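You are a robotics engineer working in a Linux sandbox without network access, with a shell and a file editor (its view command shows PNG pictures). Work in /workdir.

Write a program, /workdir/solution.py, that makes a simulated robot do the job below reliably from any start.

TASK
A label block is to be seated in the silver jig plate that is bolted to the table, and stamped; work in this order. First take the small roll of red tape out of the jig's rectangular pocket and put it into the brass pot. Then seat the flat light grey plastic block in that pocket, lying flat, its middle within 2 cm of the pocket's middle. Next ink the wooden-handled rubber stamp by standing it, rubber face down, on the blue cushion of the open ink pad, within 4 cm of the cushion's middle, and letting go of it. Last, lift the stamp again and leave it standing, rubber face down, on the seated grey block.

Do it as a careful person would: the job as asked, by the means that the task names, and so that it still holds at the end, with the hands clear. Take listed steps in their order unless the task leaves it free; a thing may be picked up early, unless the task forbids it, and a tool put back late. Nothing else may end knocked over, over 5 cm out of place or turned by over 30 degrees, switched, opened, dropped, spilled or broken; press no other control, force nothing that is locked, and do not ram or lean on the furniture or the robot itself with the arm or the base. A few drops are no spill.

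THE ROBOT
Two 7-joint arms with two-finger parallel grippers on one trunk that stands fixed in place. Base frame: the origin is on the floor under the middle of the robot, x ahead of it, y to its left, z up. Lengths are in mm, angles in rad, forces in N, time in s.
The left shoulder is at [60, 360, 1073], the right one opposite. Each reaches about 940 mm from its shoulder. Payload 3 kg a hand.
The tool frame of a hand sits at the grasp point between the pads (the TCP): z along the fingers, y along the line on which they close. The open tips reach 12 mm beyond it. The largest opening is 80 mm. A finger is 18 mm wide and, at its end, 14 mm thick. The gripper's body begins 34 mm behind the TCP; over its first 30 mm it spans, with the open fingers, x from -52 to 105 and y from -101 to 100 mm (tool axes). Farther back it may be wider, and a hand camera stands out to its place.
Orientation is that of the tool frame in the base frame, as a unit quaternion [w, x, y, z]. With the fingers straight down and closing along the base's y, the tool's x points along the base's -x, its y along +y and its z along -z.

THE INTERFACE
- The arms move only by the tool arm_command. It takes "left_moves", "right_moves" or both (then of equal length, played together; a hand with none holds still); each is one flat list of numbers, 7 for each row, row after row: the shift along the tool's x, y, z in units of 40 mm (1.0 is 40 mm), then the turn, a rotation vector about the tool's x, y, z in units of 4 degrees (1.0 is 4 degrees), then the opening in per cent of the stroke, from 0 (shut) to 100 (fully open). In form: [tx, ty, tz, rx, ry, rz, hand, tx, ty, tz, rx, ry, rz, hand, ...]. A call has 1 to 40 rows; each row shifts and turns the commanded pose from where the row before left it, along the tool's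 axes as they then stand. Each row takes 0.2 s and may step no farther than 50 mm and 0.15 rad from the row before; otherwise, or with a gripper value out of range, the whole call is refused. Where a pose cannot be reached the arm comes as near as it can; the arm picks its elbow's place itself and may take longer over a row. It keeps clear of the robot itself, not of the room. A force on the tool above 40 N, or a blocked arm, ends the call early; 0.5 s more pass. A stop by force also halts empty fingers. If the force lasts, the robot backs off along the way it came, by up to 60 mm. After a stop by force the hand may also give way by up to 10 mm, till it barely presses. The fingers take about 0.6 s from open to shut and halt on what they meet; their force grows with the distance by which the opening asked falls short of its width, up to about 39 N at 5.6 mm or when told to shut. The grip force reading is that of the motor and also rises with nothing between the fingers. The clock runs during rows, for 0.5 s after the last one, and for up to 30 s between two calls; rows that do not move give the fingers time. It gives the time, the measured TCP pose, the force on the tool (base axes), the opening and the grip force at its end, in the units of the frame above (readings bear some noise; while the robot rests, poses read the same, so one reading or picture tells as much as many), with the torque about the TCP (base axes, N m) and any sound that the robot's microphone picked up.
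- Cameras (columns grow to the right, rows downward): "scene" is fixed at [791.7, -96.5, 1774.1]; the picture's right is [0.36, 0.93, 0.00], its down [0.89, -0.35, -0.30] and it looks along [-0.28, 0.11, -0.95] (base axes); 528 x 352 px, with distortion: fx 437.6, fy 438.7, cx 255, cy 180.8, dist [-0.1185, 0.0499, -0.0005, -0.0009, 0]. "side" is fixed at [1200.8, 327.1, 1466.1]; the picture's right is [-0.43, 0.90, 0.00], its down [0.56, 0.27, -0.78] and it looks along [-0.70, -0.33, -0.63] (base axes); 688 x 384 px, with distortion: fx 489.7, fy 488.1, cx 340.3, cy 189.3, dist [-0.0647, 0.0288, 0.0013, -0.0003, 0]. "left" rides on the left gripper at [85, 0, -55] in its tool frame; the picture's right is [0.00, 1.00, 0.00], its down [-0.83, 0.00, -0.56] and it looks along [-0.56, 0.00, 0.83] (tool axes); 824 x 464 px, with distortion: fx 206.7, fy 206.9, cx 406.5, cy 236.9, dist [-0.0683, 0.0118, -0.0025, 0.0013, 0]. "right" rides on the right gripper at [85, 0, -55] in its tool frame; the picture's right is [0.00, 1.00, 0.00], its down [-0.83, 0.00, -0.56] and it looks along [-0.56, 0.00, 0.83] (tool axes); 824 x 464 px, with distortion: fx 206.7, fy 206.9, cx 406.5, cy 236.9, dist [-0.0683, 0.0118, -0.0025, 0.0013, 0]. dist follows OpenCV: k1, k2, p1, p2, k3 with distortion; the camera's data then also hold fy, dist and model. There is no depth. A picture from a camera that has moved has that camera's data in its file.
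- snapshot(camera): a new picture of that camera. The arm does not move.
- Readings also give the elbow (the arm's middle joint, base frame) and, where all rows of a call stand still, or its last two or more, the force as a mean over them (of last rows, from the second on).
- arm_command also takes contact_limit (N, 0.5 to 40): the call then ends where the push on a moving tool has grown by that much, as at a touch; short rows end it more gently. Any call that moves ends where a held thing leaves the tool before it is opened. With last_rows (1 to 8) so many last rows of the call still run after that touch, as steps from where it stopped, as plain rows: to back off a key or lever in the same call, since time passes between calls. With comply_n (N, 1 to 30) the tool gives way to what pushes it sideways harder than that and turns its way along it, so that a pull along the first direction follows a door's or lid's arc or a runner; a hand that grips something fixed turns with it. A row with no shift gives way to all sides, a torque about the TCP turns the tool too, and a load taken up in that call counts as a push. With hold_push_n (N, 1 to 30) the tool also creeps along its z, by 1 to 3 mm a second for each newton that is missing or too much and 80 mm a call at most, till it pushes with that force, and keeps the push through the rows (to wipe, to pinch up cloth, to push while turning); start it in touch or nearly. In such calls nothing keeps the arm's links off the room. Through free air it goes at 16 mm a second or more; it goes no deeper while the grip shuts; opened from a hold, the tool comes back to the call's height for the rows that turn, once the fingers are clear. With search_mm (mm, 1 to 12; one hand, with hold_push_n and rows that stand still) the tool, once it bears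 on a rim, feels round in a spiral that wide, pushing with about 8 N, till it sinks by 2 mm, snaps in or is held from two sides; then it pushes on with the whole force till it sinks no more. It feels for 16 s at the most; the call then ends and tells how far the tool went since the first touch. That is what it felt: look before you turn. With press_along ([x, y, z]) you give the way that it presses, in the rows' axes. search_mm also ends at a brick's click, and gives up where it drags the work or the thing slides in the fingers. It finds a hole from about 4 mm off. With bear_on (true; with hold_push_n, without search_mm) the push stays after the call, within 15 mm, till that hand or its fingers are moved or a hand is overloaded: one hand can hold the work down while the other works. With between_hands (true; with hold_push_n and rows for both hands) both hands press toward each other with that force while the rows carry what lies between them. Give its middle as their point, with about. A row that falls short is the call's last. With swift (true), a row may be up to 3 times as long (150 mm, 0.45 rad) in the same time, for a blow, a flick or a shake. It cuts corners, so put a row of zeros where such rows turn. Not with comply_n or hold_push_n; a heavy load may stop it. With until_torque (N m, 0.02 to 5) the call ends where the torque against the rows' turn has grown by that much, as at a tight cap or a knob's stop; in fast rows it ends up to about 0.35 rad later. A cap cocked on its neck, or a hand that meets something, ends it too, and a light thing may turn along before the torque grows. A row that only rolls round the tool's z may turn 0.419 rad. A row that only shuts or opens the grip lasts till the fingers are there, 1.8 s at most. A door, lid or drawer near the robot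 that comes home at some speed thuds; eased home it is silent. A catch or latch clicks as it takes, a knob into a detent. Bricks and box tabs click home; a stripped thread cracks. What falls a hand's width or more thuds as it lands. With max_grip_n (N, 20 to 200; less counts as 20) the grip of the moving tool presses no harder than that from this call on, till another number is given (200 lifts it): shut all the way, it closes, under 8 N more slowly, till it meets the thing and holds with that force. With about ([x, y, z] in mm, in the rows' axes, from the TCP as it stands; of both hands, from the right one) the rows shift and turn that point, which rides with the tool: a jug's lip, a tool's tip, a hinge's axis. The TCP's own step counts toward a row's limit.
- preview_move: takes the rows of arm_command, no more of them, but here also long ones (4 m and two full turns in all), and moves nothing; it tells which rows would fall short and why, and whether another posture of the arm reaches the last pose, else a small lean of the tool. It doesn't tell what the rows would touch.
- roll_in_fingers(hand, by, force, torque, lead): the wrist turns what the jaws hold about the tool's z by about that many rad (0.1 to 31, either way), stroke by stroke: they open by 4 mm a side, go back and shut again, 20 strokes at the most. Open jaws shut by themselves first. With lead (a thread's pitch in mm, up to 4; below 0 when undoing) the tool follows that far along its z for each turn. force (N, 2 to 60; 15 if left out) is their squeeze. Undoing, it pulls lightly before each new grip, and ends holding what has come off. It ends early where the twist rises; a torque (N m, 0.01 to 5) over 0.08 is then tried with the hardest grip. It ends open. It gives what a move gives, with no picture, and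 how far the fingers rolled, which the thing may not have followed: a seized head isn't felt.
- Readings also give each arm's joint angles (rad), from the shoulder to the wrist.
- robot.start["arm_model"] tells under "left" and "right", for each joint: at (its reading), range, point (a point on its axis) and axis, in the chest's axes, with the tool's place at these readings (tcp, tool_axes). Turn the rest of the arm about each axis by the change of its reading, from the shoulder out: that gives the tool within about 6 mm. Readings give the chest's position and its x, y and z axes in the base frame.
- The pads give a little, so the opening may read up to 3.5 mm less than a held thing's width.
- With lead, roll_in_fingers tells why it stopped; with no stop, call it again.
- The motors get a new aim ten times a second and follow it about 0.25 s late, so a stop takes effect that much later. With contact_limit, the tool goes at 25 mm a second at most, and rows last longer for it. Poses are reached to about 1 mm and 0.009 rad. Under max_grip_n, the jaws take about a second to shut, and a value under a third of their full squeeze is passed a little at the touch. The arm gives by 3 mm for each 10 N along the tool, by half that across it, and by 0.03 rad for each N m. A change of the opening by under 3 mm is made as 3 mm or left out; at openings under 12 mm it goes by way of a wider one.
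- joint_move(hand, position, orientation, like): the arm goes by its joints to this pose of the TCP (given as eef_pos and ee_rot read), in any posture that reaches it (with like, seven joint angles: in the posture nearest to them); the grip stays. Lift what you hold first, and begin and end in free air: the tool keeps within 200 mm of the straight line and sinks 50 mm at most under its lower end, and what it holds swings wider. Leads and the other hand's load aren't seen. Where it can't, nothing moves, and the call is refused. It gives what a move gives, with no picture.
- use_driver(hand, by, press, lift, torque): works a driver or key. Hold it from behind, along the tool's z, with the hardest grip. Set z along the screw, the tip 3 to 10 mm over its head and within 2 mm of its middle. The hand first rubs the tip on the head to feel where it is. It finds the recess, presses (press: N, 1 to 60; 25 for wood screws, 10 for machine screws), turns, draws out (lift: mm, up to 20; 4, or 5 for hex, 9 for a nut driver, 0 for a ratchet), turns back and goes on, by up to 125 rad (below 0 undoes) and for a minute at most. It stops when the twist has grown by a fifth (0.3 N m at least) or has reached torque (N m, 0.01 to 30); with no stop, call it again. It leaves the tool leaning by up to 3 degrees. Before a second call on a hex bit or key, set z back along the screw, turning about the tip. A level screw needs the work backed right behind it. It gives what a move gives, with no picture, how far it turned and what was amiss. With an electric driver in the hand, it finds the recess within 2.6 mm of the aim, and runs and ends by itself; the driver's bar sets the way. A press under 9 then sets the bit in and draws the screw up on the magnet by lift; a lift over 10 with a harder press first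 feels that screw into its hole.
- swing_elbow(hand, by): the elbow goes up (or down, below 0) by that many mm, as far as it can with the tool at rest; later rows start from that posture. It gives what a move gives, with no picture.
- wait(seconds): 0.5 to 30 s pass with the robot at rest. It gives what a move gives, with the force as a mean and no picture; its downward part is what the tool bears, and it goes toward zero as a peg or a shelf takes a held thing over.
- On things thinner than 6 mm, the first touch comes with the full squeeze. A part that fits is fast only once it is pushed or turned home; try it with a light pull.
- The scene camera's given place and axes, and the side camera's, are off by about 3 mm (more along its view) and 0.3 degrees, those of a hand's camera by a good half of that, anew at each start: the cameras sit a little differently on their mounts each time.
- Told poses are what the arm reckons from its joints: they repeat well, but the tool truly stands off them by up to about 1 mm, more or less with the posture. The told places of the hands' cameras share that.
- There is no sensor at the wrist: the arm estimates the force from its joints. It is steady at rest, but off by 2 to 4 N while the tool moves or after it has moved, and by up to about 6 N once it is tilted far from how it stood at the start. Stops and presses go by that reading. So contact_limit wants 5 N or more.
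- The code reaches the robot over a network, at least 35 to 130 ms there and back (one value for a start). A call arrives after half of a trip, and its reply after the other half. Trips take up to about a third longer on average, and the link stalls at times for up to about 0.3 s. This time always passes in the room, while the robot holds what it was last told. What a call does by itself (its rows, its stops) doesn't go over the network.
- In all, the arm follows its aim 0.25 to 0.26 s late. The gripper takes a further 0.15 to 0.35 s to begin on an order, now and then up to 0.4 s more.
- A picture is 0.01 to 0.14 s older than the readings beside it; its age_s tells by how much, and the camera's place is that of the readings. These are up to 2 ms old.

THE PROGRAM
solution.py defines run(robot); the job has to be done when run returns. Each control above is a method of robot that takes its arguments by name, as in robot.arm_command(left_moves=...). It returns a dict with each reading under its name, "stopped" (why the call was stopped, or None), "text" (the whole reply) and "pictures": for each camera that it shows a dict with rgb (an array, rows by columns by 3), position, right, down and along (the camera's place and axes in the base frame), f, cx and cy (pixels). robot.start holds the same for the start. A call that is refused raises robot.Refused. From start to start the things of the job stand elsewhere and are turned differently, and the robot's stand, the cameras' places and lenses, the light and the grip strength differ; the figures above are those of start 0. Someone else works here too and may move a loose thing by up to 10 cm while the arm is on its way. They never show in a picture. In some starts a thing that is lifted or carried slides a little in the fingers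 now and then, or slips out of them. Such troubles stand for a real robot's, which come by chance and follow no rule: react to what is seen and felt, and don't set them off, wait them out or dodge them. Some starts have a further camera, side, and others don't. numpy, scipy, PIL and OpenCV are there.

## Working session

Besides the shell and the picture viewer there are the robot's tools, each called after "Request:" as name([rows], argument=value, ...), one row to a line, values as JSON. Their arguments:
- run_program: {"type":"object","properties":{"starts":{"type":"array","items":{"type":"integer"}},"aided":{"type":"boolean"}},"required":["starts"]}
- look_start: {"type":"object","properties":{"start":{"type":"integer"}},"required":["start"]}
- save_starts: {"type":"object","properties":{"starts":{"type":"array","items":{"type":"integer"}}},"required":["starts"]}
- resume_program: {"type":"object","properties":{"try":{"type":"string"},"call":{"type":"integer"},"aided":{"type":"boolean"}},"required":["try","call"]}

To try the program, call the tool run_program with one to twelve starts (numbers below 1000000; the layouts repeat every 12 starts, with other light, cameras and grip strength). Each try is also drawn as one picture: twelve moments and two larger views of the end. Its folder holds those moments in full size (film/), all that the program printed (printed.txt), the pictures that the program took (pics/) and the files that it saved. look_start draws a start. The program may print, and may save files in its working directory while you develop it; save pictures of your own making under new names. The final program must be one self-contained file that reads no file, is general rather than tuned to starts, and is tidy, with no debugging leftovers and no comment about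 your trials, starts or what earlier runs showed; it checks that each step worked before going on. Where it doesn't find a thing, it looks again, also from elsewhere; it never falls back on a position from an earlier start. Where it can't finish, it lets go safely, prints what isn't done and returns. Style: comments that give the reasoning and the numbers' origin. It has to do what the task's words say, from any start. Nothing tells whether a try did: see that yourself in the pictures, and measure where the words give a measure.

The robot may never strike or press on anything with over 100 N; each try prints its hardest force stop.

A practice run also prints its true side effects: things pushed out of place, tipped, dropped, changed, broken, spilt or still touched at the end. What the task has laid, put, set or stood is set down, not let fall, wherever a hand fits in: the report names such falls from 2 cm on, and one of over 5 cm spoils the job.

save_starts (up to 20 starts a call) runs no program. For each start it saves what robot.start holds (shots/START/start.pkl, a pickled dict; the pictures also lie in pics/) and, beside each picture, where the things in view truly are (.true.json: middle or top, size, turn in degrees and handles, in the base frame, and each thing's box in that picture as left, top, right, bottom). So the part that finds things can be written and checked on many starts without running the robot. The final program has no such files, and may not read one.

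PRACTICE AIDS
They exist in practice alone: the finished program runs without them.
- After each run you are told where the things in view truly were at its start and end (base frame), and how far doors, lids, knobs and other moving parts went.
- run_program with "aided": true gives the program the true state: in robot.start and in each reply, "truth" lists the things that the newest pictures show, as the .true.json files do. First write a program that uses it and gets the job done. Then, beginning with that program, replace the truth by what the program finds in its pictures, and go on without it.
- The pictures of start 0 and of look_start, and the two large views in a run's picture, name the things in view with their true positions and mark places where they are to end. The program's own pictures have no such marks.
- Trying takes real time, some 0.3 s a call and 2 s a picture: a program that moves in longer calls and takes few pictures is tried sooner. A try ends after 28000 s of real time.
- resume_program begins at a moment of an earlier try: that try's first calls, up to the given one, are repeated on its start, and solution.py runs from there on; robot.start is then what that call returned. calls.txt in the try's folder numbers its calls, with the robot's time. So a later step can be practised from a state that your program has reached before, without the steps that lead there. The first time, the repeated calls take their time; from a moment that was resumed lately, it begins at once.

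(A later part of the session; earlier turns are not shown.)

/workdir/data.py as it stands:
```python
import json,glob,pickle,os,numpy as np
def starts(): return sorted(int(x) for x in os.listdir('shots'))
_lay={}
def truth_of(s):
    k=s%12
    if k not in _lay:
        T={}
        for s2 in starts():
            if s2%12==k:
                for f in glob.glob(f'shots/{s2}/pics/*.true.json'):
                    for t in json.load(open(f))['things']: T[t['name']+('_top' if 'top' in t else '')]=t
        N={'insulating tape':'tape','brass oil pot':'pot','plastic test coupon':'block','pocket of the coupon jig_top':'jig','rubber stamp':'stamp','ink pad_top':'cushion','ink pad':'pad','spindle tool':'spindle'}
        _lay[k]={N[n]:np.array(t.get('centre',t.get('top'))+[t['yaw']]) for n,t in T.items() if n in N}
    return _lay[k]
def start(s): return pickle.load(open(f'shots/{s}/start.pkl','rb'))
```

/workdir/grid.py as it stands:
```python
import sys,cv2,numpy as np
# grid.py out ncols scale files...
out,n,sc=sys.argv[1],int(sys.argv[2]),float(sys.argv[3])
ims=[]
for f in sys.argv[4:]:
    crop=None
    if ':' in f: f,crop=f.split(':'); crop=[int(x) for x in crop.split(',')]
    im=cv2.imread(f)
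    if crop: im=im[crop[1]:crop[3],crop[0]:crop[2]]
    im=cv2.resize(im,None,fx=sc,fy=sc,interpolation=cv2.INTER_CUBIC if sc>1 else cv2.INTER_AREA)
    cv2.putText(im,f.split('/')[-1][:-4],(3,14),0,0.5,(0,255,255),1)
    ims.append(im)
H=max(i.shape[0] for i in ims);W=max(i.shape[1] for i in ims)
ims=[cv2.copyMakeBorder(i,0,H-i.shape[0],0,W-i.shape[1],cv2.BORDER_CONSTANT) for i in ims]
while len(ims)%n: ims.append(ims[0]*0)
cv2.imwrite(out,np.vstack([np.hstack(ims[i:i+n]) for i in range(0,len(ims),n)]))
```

```bash
cd /workdir && ls dev runs shots shots/0 shots/0/pics && for f in dev/p4.py dev/p5.py; do echo "=== $f"; cat $f; done
```

```text
dev:
base.py
p1.py
p2.py
p3.py
p4.py
p5.py

runs:
002_start0
003_start0
004_start0
005_start0
006_start0
007_start1

shots:
0
1
10
1040
1041
1042
1043
1044
1045
1046
1047
1048
1049
1050
1051
11
12
123456
13
14
15
16
17
18
19
2
20
21
22
23
234567
24
25
26
27
28
29
3
30
31
32
33
34
345678
35
36
37
38
39
4
456789
5
567893
6
7
77777
8
88888
9
99999

shots/0:
pics
start.pkl

shots/0/pics:
000_left.json
000_left.png
000_left.true.json
000_right.json
000_right.png
000_right.true.json
000_scene.json
000_scene.png
000_scene.true.json
000_side.json
000_side.png
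000_side.true.json
=== dev/p4.py
def run(robot):
    a=Arm(robot,'right')
    B='plastic test coupon'
    a.go([595,-13,830],down(0),opening=90)
    a.go([595,-13,798],down(0),step=3,contact_limit=6)
    a.send(a.rows([(a.p+[-17,0,0],None)],step=4),hold_push_n=6)
    a.go(a.p+[0,0,60],step=10)
    t=tr(robot,B); c=np.array(t['centre'])
    def frame(th):
        R=rot([0,1,0],-(90-th))@down(-90); return R,R[:,2],R[:,1]
    for th in ():
        R,z,n=frame(th)
        pv=robot.preview_move(right_moves=[float(x) for r in a.rows([([490,-13,900],down(-90)),([480,-13,830],R),([540,-13,786],R)],step=500,turn=3) for x in r]); print(th,pv['text'])
    th=25; L=17; w=36
    R,z,n=frame(th)
    C=np.array([c[0]-40,c[1],780.])
    T0=C+(L-12)*z+(w/2-4)*n
    a.go([490,-13,900],down(-90),opening=w/0.8)
    a.go(T0-40*z+[0,0,30],R)
    a.go(T0-30*z,R,step=15)
    tr(robot,B,'right')
    a.go(T0,R,step=8,contact_limit=8)
    tr(robot,B,'right'); robot.snapshot(camera='left')
    far=C+[80,0,0]
    T1=far-80*z+(L-12)*z+6*n
    a.go(T1,R,step=5,contact_limit=8)
    tr(robot,B,'right')
    a.grip(0,max_grip_n=200)
    tr(robot,B,'right')
    a.go(T1+[20,0,30],R,step=10)
    tr(robot,B,'right'); robot.snapshot(camera='side')
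    th=45
    R,z,n=frame(th)
    far=np.array([660+36,-200,790.])
    T2=far-80*z+(L-12)*z+6*n
    a.go([T1[0]+20,T1[1],T2[2]+25],R,step=10)
    a.go(T2+[0,0,25],R,step=25)
    tr(robot,B,'right'); robot.snapshot(camera='side')
    a.go(T2+[0,0,1],R,step=5,contact_limit=6)
    tr(robot,B,'right')
    a.grip(60)
    tr(robot,B,'right')
    # lower: the lower finger's inner tip edge follows the underside
    w=48
    way=[]
    for ph,s in [(30,66),(20,70),(13,74),(11,78)]:
        u=np.array([-np.cos(np.radians(ph)),0,np.sin(np.radians(ph))])
        tip=far+s*u
        a.go(tip-12*z+w/2*n,R,step=5,contact_limit=6)
        tr(robot,B,'right')
    a.go(a.p+[-18,0,0],R,step=4)
    tr(robot,B,'right'); robot.snapshot(camera='side')
    a.go(a.p+[-10,0,60],R,step=20)
    a.go([660,-200,900],down(0),opening=100)
    tr(robot,B,'right'); robot.snapshot(camera='side')
=== dev/p5.py
def run(robot):
    a=Arm(robot,'right'); l=Arm(robot,'left')
    l.go([364,664,1130],down(45))
    a.go([700,-100,950],down(0))
    for i in range(4):
        a.send([[0.5,0.2,0.3,1,0.5,1,100],[0,0,0,-1,-0.5,-1,100],[-0.5,-0.2,-0.3,0,0,0,100]])
    # layout 9: the table is bare between the jig and the block
    D=np.diag([-1.,1,-1])
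    for psi,b,g,P in [(0,0,0,[640,-60]),(0,35,0,[690,-50]),(0,45,0,[690,-50]),(0,55,0,[690,-50]),(90,0,0,[640,-60]),(180,0,0,[640,-60]),(180,-35,0,[670,-50]),(180,-45,0,[670,-50]),(180,-55,0,[670,-50]),(180,-65,0,[670,-50]),(90,0,-30,[680,-50]),(90,0,-45,[680,-50]),(90,0,-60,[680,-50])]:
        R=rot([0,0,1],psi)@rot([0,1,0],-b)@rot([1,0,0],-g)@D if b or g else down(psi)
        zmin=min((R@np.array(p))[2] for p in [(9,54,12),(-9,54,12),(9,-54,12),(-9,-54,12),(105,0,-34),(-52,0,-34),(0,101,-34),(0,-101,-34)])
        a.go([P[0],P[1],930],R)
        if psi in(90,180) and not b and not g: continue
        a.go([P[0],P[1],780-zmin+8],R,step=20)
        a.go([P[0],P[1],785],R,step=4,contact_limit=7)
        print('LEAN',psi,b,g,'height',round(a.p[2]-780,1),'box model',round(-zmin,1), 'z',np.round(a.R[:,2],2).tolist(), a.r['right_joint angles'])
        a.go([P[0],P[1],930],R)
```

```bash
cd /workdir && python3 grid.py /tmp/a.png 3 1.0 $(for s in 0 1 2 3 4 5 6 7 8 9 10 11; do echo shots/$s/pics/000_scene.png; done); python3 -c "
from data import *
np.set_printoptions(precision=0,suppress=True,linewidth=200)
for s in range(12):
    T=truth_of(s); st=start(s)
    print(s,{k:v.round().astype(int).tolist() for k,v in T.items()})
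    print('   L',np.round(st['left_eef_pos']),'R',np.round(st['right_eef_pos']), 'chest', st['chest position'])
"
```

```text
0 {'tape': [656, -194, 799, 28], 'pot': [682, 135, 820, 138], 'block': [630, -14, 786, -90], 'jig': [660, -200, 790, -90], 'stamp': [802, 83, 819, -7], 'cushion': [635, 288, 794, 38], 'pad': [612, 317, 788, 38], 'spindle': [899, 373, 849, 43]}
   L [ 522.  224. 1137.] R [ 578. -278. 1080.] chest [0.1, -0.0, 1073.1]
1 {'tape': [664, -252, 799, -23], 'pot': [814, 12, 820, -179], 'block': [586, 109, 786, -90], 'jig': [660, -250, 790, -90], 'stamp': [737, 157, 819, -64], 'cushion': [620, 313, 794, -172], 'pad': [625, 277, 788, -172], 'spindle': [899, 323, 849, 43]}
   L [ 470.  238. 1167.] R [ 496. -151. 1138.] chest [-0.0, 0.1, 1072.8]
2 {'tape': [667, -285, 799, 95], 'pot': [808, -105, 820, -163], 'block': [619, 90, 786, -90], 'jig': [660, -300, 790, -90], 'stamp': [754, 98, 819, -100], 'cushion': [686, 263, 794, 67], 'pad': [653, 277, 788, 67], 'spindle': [899, 273, 849, 43]}
   L [ 620.  295. 1091.] R [ 569. -310. 1137.] chest [0.0, -0.0, 1072.9]
3 {'tape': [609, -232, 799, -128], 'pot': [665, 80, 820, -81], 'block': [575, -56, 786, -90], 'jig': [610, -250, 790, -90], 'stamp': [773, 39, 819, -109], 'cushion': [517, 211, 794, -87], 'spindle': [849, 323, 849, 43], 'pad': [553, 213, 788, -87]}
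   L [ 657.  184. 1076.] R [ 477. -197. 1087.] chest [-0.0, -0.1, 1072.9]
4 {'tape': [702, -226, 799, 136], 'pot': [745, 197, 820, 11], 'block': [668, 33, 786, -90], 'jig': [710, -200, 790, -90], 'stamp': [887, -9, 819, 52], 'cushion': [712, 307, 794, 9], 'pad': [706, 343, 788, 9], 'spindle': [949, 373, 849, 43]}
   L [ 574.  253. 1113.] R [ 562. -176. 1077.] chest [0.1, 0.1, 1072.7]
5 {'tape': [256, -609, 799, 52], 'pot': [531, -472, 820, -46], 'block': [353, -408, 786, -135], 'jig': [255, -608, 790, -135], 'stamp': [612, -522, 819, -61], 'cushion': [560, -189, 794, -159], 'pad': [573, -223, 788, -159]}
   L [ 335.  -30. 1153.] R [  69. -780. 1105.] chest [0.1, 0.0, 1073.1]
6 {'tape': [611, -208, 799, 176], 'pot': [626, 147, 820, -98], 'block': [567, -52, 786, -90], 'jig': [610, -200, 790, -90], 'stamp': [829, 102, 819, 112], 'cushion': [671, 446, 794, 30], 'pad': [653, 477, 788, 30], 'spindle': [849, 373, 849, 43]}
   L [ 471.  229. 1171.] R [ 574. -200. 1161.] chest [0.2, 0.0, 1073.0]
7 {'tape': [708, -319, 799, 152], 'pot': [778, 60, 820, 51], 'block': [639, -114, 786, -90], 'jig': [710, -300, 790, -90], 'stamp': [737, -61, 819, -109], 'cushion': [709, 192, 794, -20], 'pad': [721, 226, 788, -20], 'spindle': [949, 273, 849, 43]}
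   L [ 636.  173. 1099.] R [ 465. -249. 1154.] chest [0.1, 0.2, 1073.2]
8 {'tape': [648, -246, 799, 135], 'pot': [670, 100, 820, -90], 'block': [597, -47, 786, -90], 'jig': [660, -250, 790, -90], 'stamp': [854, 10, 819, 4], 'cushion': [696, 220, 794, 30], 'pad': [678, 251, 788, 30], 'spindle': [899, 323, 849, 43]}
   L [ 558.  225. 1179.] R [ 507. -238. 1161.] chest [0.0, -0.0, 1073.0]
9 {'tape': [670, -281, 799, -108], 'pot': [715, 131, 820, -9], 'block': [597, 117, 786, -90], 'jig': [660, -250, 790, -90], 'stamp': [742, -82, 819, 131], 'cushion': [662, 274, 794, -57], 'pad': [692, 294, 788, -57], 'spindle': [899, 323, 849, 43]}
   L [ 598.  286. 1135.] R [ 564. -276. 1176.] chest [-0.1, 0.0, 1072.9]
10 {'tape': [660, -231, 799, -90], 'pot': [634, 80, 820, -131], 'block': [612, -76, 786, -90], 'jig': [660, -250, 790, -90], 'stamp': [871, 18, 819, -155], 'cushion': [661, 350, 794, -159], 'pad': [674, 316, 788, -159], 'spindle': [899, 323, 849, 43]}
   L [ 604.  169. 1081.] R [ 523. -260. 1094.] chest [-0.1, -0.1, 1073.1]
11 {'tape': [717, -239, 799, -150], 'pot': [729, 170, 820, -166], 'block': [647, -63, 786, -90], 'jig': [710, -250, 790, -90], 'stamp': [873, -9, 819, -127], 'cushion': [648, 276, 794, 0], 'pad': [648, 312, 788, 0], 'spindle': [949, 323, 849, 43]}
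   L [ 569.  161. 1117.] R [ 537. -191. 1096.] chest [-0.1, -0.0, 1072.9]
```

View /tmp/a.png

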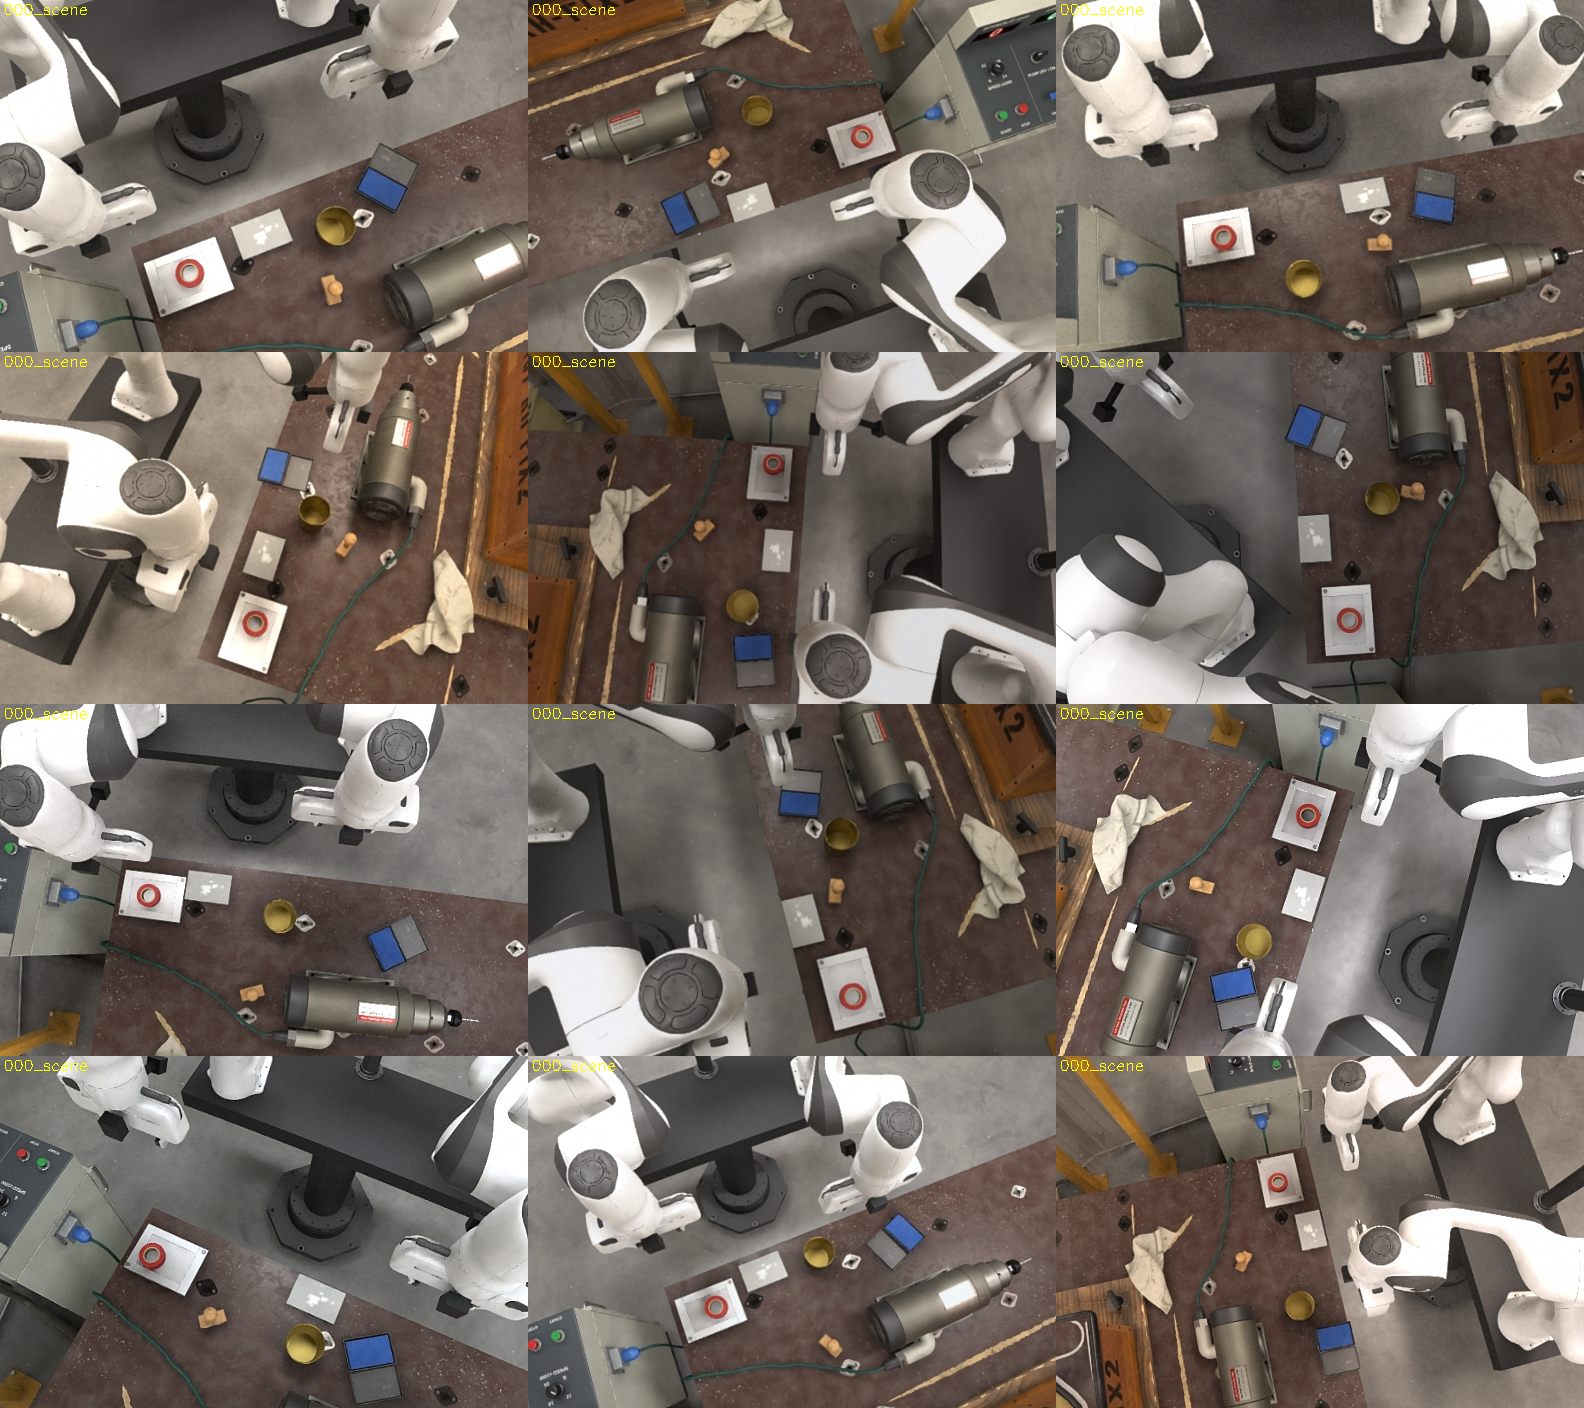

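```bash
cd /workdir && ls runs/002_start0/pics/*.png runs/004_start0/pics/*.png runs/006_start0/pics/*.png | tr '\n' ' '; python3 grid.py /tmp/a.png 2 1.0 $(ls runs/002_start0/pics/*_right.png | tail -n +2 | head -8)
```

```text
runs/002_start0/pics/000_left.png runs/002_start0/pics/000_right.png runs/002_start0/pics/000_scene.png runs/002_start0/pics/000_side.png runs/002_start0/pics/002_right.png runs/002_start0/pics/004_right.png runs/002_start0/pics/006_right.png runs/002_start0/pics/010_right.png runs/002_start0/pics/012_right.png runs/002_start0/pics/013_side.png runs/002_start0/pics/018_right.png runs/002_start0/pics/020_right.png runs/002_start0/pics/025_left.png runs/002_start0/pics/027_left.png runs/002_start0/pics/028_side.png runs/004_start0/pics/000_left.png runs/004_start0/pics/000_right.png runs/004_start0/pics/000_scene.png runs/004_start0/pics/000_side.png runs/004_start0/pics/006_right.png runs/004_start0/pics/011_right.png runs/004_start0/pics/016_right.png runs/004_start0/pics/021_right.png runs/004_start0/pics/023_right.png runs/004_start0/pics/026_right.png runs/004_start0/pics/027_side.png runs/004_start0/pics/029_right.png runs/004_start0/pics/030_side.png runs/004_start0/pics/034_right.png runs/004_start0/pics/035_side.png runs/004_start0/pics/038_right.png runs/004_start0/pics/043_right.png runs/004_start0/pics/045_right.png runs/004_start0/pics/047_right.png runs/004_start0/pics/048_side.png runs/006_start0/pics/054_scene.png runs/006_start0/pics/059_right.png runs/006_start0/pics/061_right.png runs/006_start0/pics/062_left.png runs/006_start0/pics/064_right.png runs/006_start0/pics/067_right.png runs/006_start0/pics/069_right.png runs/006_start0/pics/070_side.png runs/006_start0/pics/074_right.png runs/006_start0/pics/075_side.png runs/006_start0/pics/077_right.png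 runs/006_start0/pics/079_right.png runs/006_start0/pics/081_right.png runs/006_start0/pics/084_right.png runs/006_start0/pics/086_right.png runs/006_start0/pics/088_right.png runs/006_start0/pics/090_right.png runs/006_start0/pics/091_side.png runs/006_start0/pics/095_right.png runs/006_start0/pics/096_side.png 
```

View /tmp/a.png

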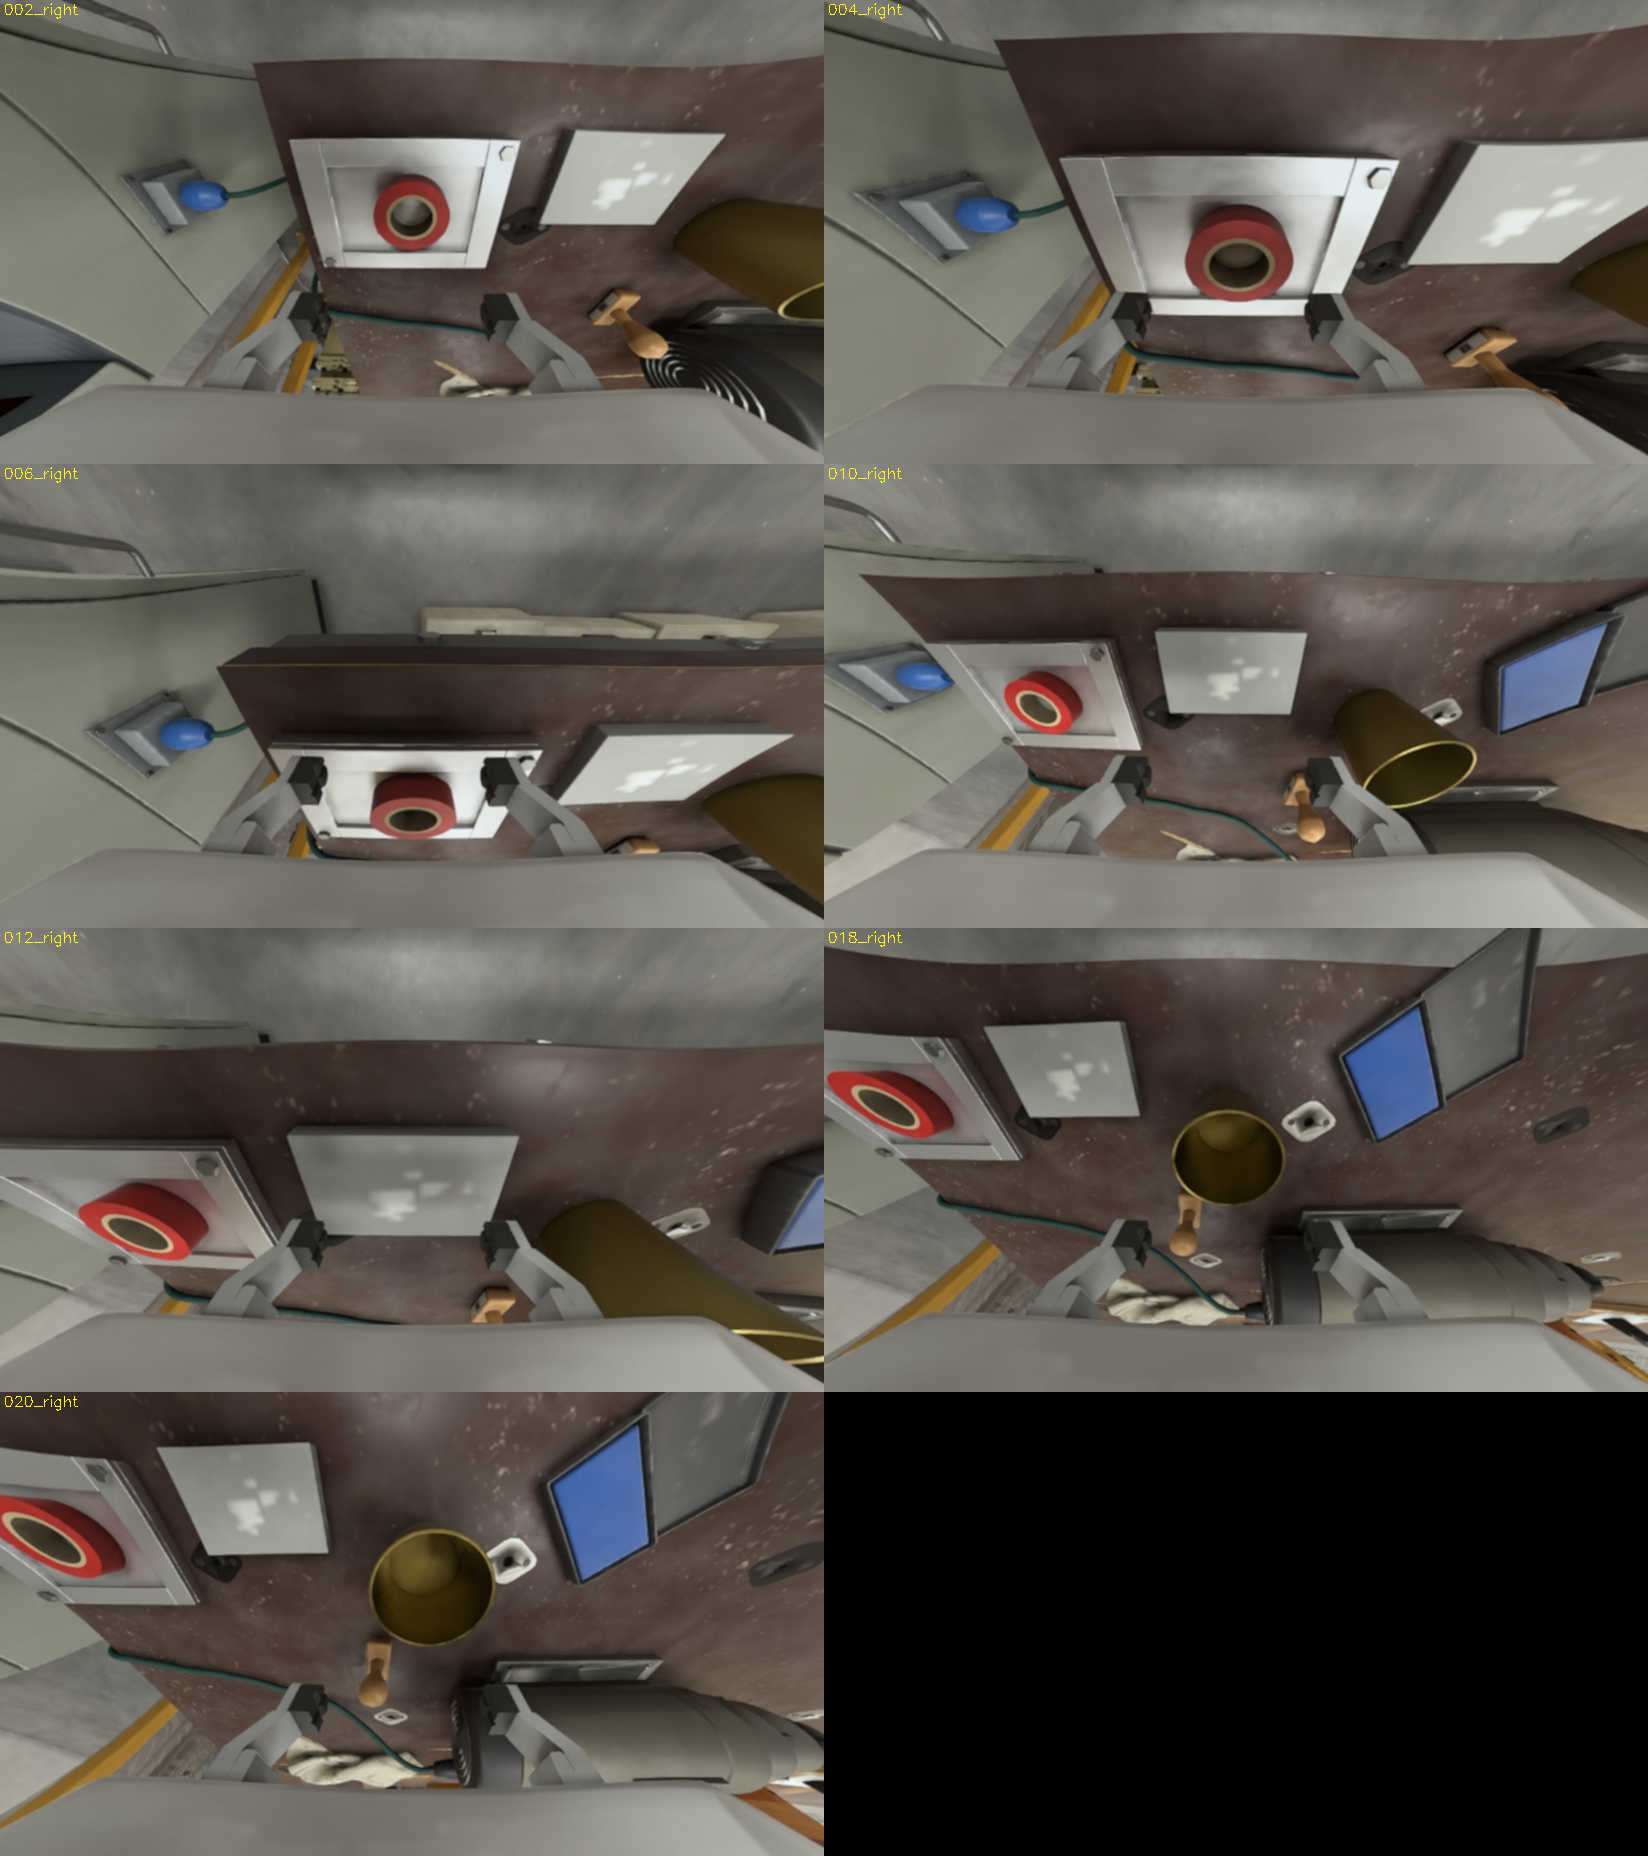

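```bash
cd /workdir && P=runs/006_start0/pics; python3 grid.py /tmp/a.png 2 1.0 $P/059_right.png $P/067_right.png $P/074_right.png $P/077_right.png $P/090_right.png $P/095_right.png; python3 - <<'E'
from data import *
np.set_printoptions(precision=0,suppress=True,linewidth=200)
for s in starts()[:60]:
    st=start(s); c=st['pictures']['scene']; T=truth_of(s)
    print(s,np.round(c['position']),round(c['f']),end=' | ')
print(st.keys()); print(st['arm_model']['right'])
E
```

```text
0 [ 792.  -96. 1774.] 438 | 1 [ 511.   36. 1834.] 371 | 2 [ 905. -113. 1786.] 402 | 3 [ 645. -343. 1729.] 373 | 4 [ 640.  200. 1790.] 352 | 5 [ 254. -474. 1894.] 432 | 6 [ 708.  100. 1862.] 400 | 7 [ 548. -266. 1796.] 411 | 8 [ 540.   70. 1792.] 399 | 9 [ 869.   91. 1776.] 431 | 10 [ 828. -105. 1815.] 370 | 11 [ 717.  312. 2124.] 438 | 12 [ 602.  131. 1805.] 386 | 13 [ 798.  216. 1790.] 379 | 14 [ 746. -174. 1818.] 384 | 15 [ 745.  -20. 1778.] 427 | 16 [ 808.  102. 1793.] 438 | 17 [ 552. -576. 1871.] 418 | 18 [ 794.  126. 1845.] 403 | 19 [ 930. -184. 1750.] 438 | 20 [ 522.  106. 1785.] 399 | 21 [ 701.  157. 1813.] 346 | 22 [ 749.  -95. 1831.] 373 | 23 [ 652. -125. 1810.] 390 | 24 [ 767.  295. 1755.] 375 | 25 [ 646.  172. 1823.] 354 | 26 [ 885. -408. 2096.] 438 | 27 [ 395.   -8. 1781.] 438 | 28 [ 666.  184. 1794.] 356 | 29 [ 216. -378. 1914.] 410 | 30 [ 710.  109. 1862.] 397 | 31 [ 799. -103. 1801.] 438 | 32 [ 613.  138. 1785.] 382 | 33 [ 722.   45. 1822.] 438 | 34 [ 817.   58. 1830.] 397 | 35 [ 592.  150. 1803.] 360 | 36 [ 639.  138. 1805.] 382 | 37 [ 886.  181. 1770.] 417 | 38 [ 595.  -88. 1839.] 369 | 39 [ 615. -179. 2137.] 438 | 1040 [ 620.   43. 1798.] 400 | 1041 [ 741.   27. 1819.] 438 | 1042 [ 831.   98. 1825.] 401 | 1043 [ 754.  -28. 1813.] 415 | 1044 [ 789.   12. 1791.] 438 | 1045 [ 717.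   73. 1828.] 407 | 1046 [ 630.  112. 1832.] 349 | 1047 [ 718. -149. 1774.] 438 | 1048 [ 683.  179. 1795.] 354 | 1049 [ 578. -422. 1802.] 438 | 1050 [ 801.  396. 1798.] 320 | 1051 [ 898.  -99. 1772.] 438 | 77777 [ 492. -362. 1880.] 427 | 88888 [ 742.  -61. 1798.] 374 | 99999 [ 833. -128. 1753.] 431 | 123456 [ 650.   -1. 1810.] 402 | 234567 [ 666.  -18. 1792.] 411 | 345678 [ 760.  390. 1807.] 306 | 456789 [ 710.  162. 1811.] 347 | 567893 [ 703. -302. 1766.] 435 | dict_keys(['stopped', 'text', 'time_s', 'left_eef_pos', 'left_ee_rot', 'left_force', 'left_ft_torque', 'left_finger_gap', 'left_grasp_force', 'left_joint angles', 'left_elbow', 'right_eef_pos', 'right_ee_rot', 'right_force', 'right_ft_torque', 'right_finger_gap', 'right_grasp_force', 'right_joint angles', 'right_elbow', 'chest position', 'chest axes', 'pictures', 'arm_model'])
{'at': [-0.16616, -0.758, -0.05585, 2.54609, -0.037, 1.34949, -0.20246], 'range': [[-2.86234, 2.86234], [-1.72788, 1.72788], [-2.86234, 2.86234], [0.10472, 3.03687], [-2.86234, 2.86234], [-0.57596, 3.12414], [-3.64774, 2.07694]], 'point': [[60.0, -360.0, 0.0], [60.0, -360.0, 0.0], [-154.3, -324.1, 229.5], [-96.0, -338.5, 286.1], [288.4, -419.0, 283.6], [288.4, -419.0, 283.6], [375.1, -436.2, 176.9]], 'axis': [[0.0, 0.0, 1.0], [0.1654, 0.9862, 0.0], [-0.678, 0.1137, 0.7262], [0.2051, 0.978, 0.0384], [0.9573, -0.1923, -0.2161], [0.1974, 0.9803, 0.0022], [0.0038, 0.0015, -1.0]], 'slides': [False, False, False, False, False, False, False], 'tcp': [375.5, -436.1, 76.9], 'tool_axes': [[-1.0, -0.0038, -0.0038], [-0.0038, 1.0, 0.0014], [0.0038, 0.0015, -1.0]]}
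```

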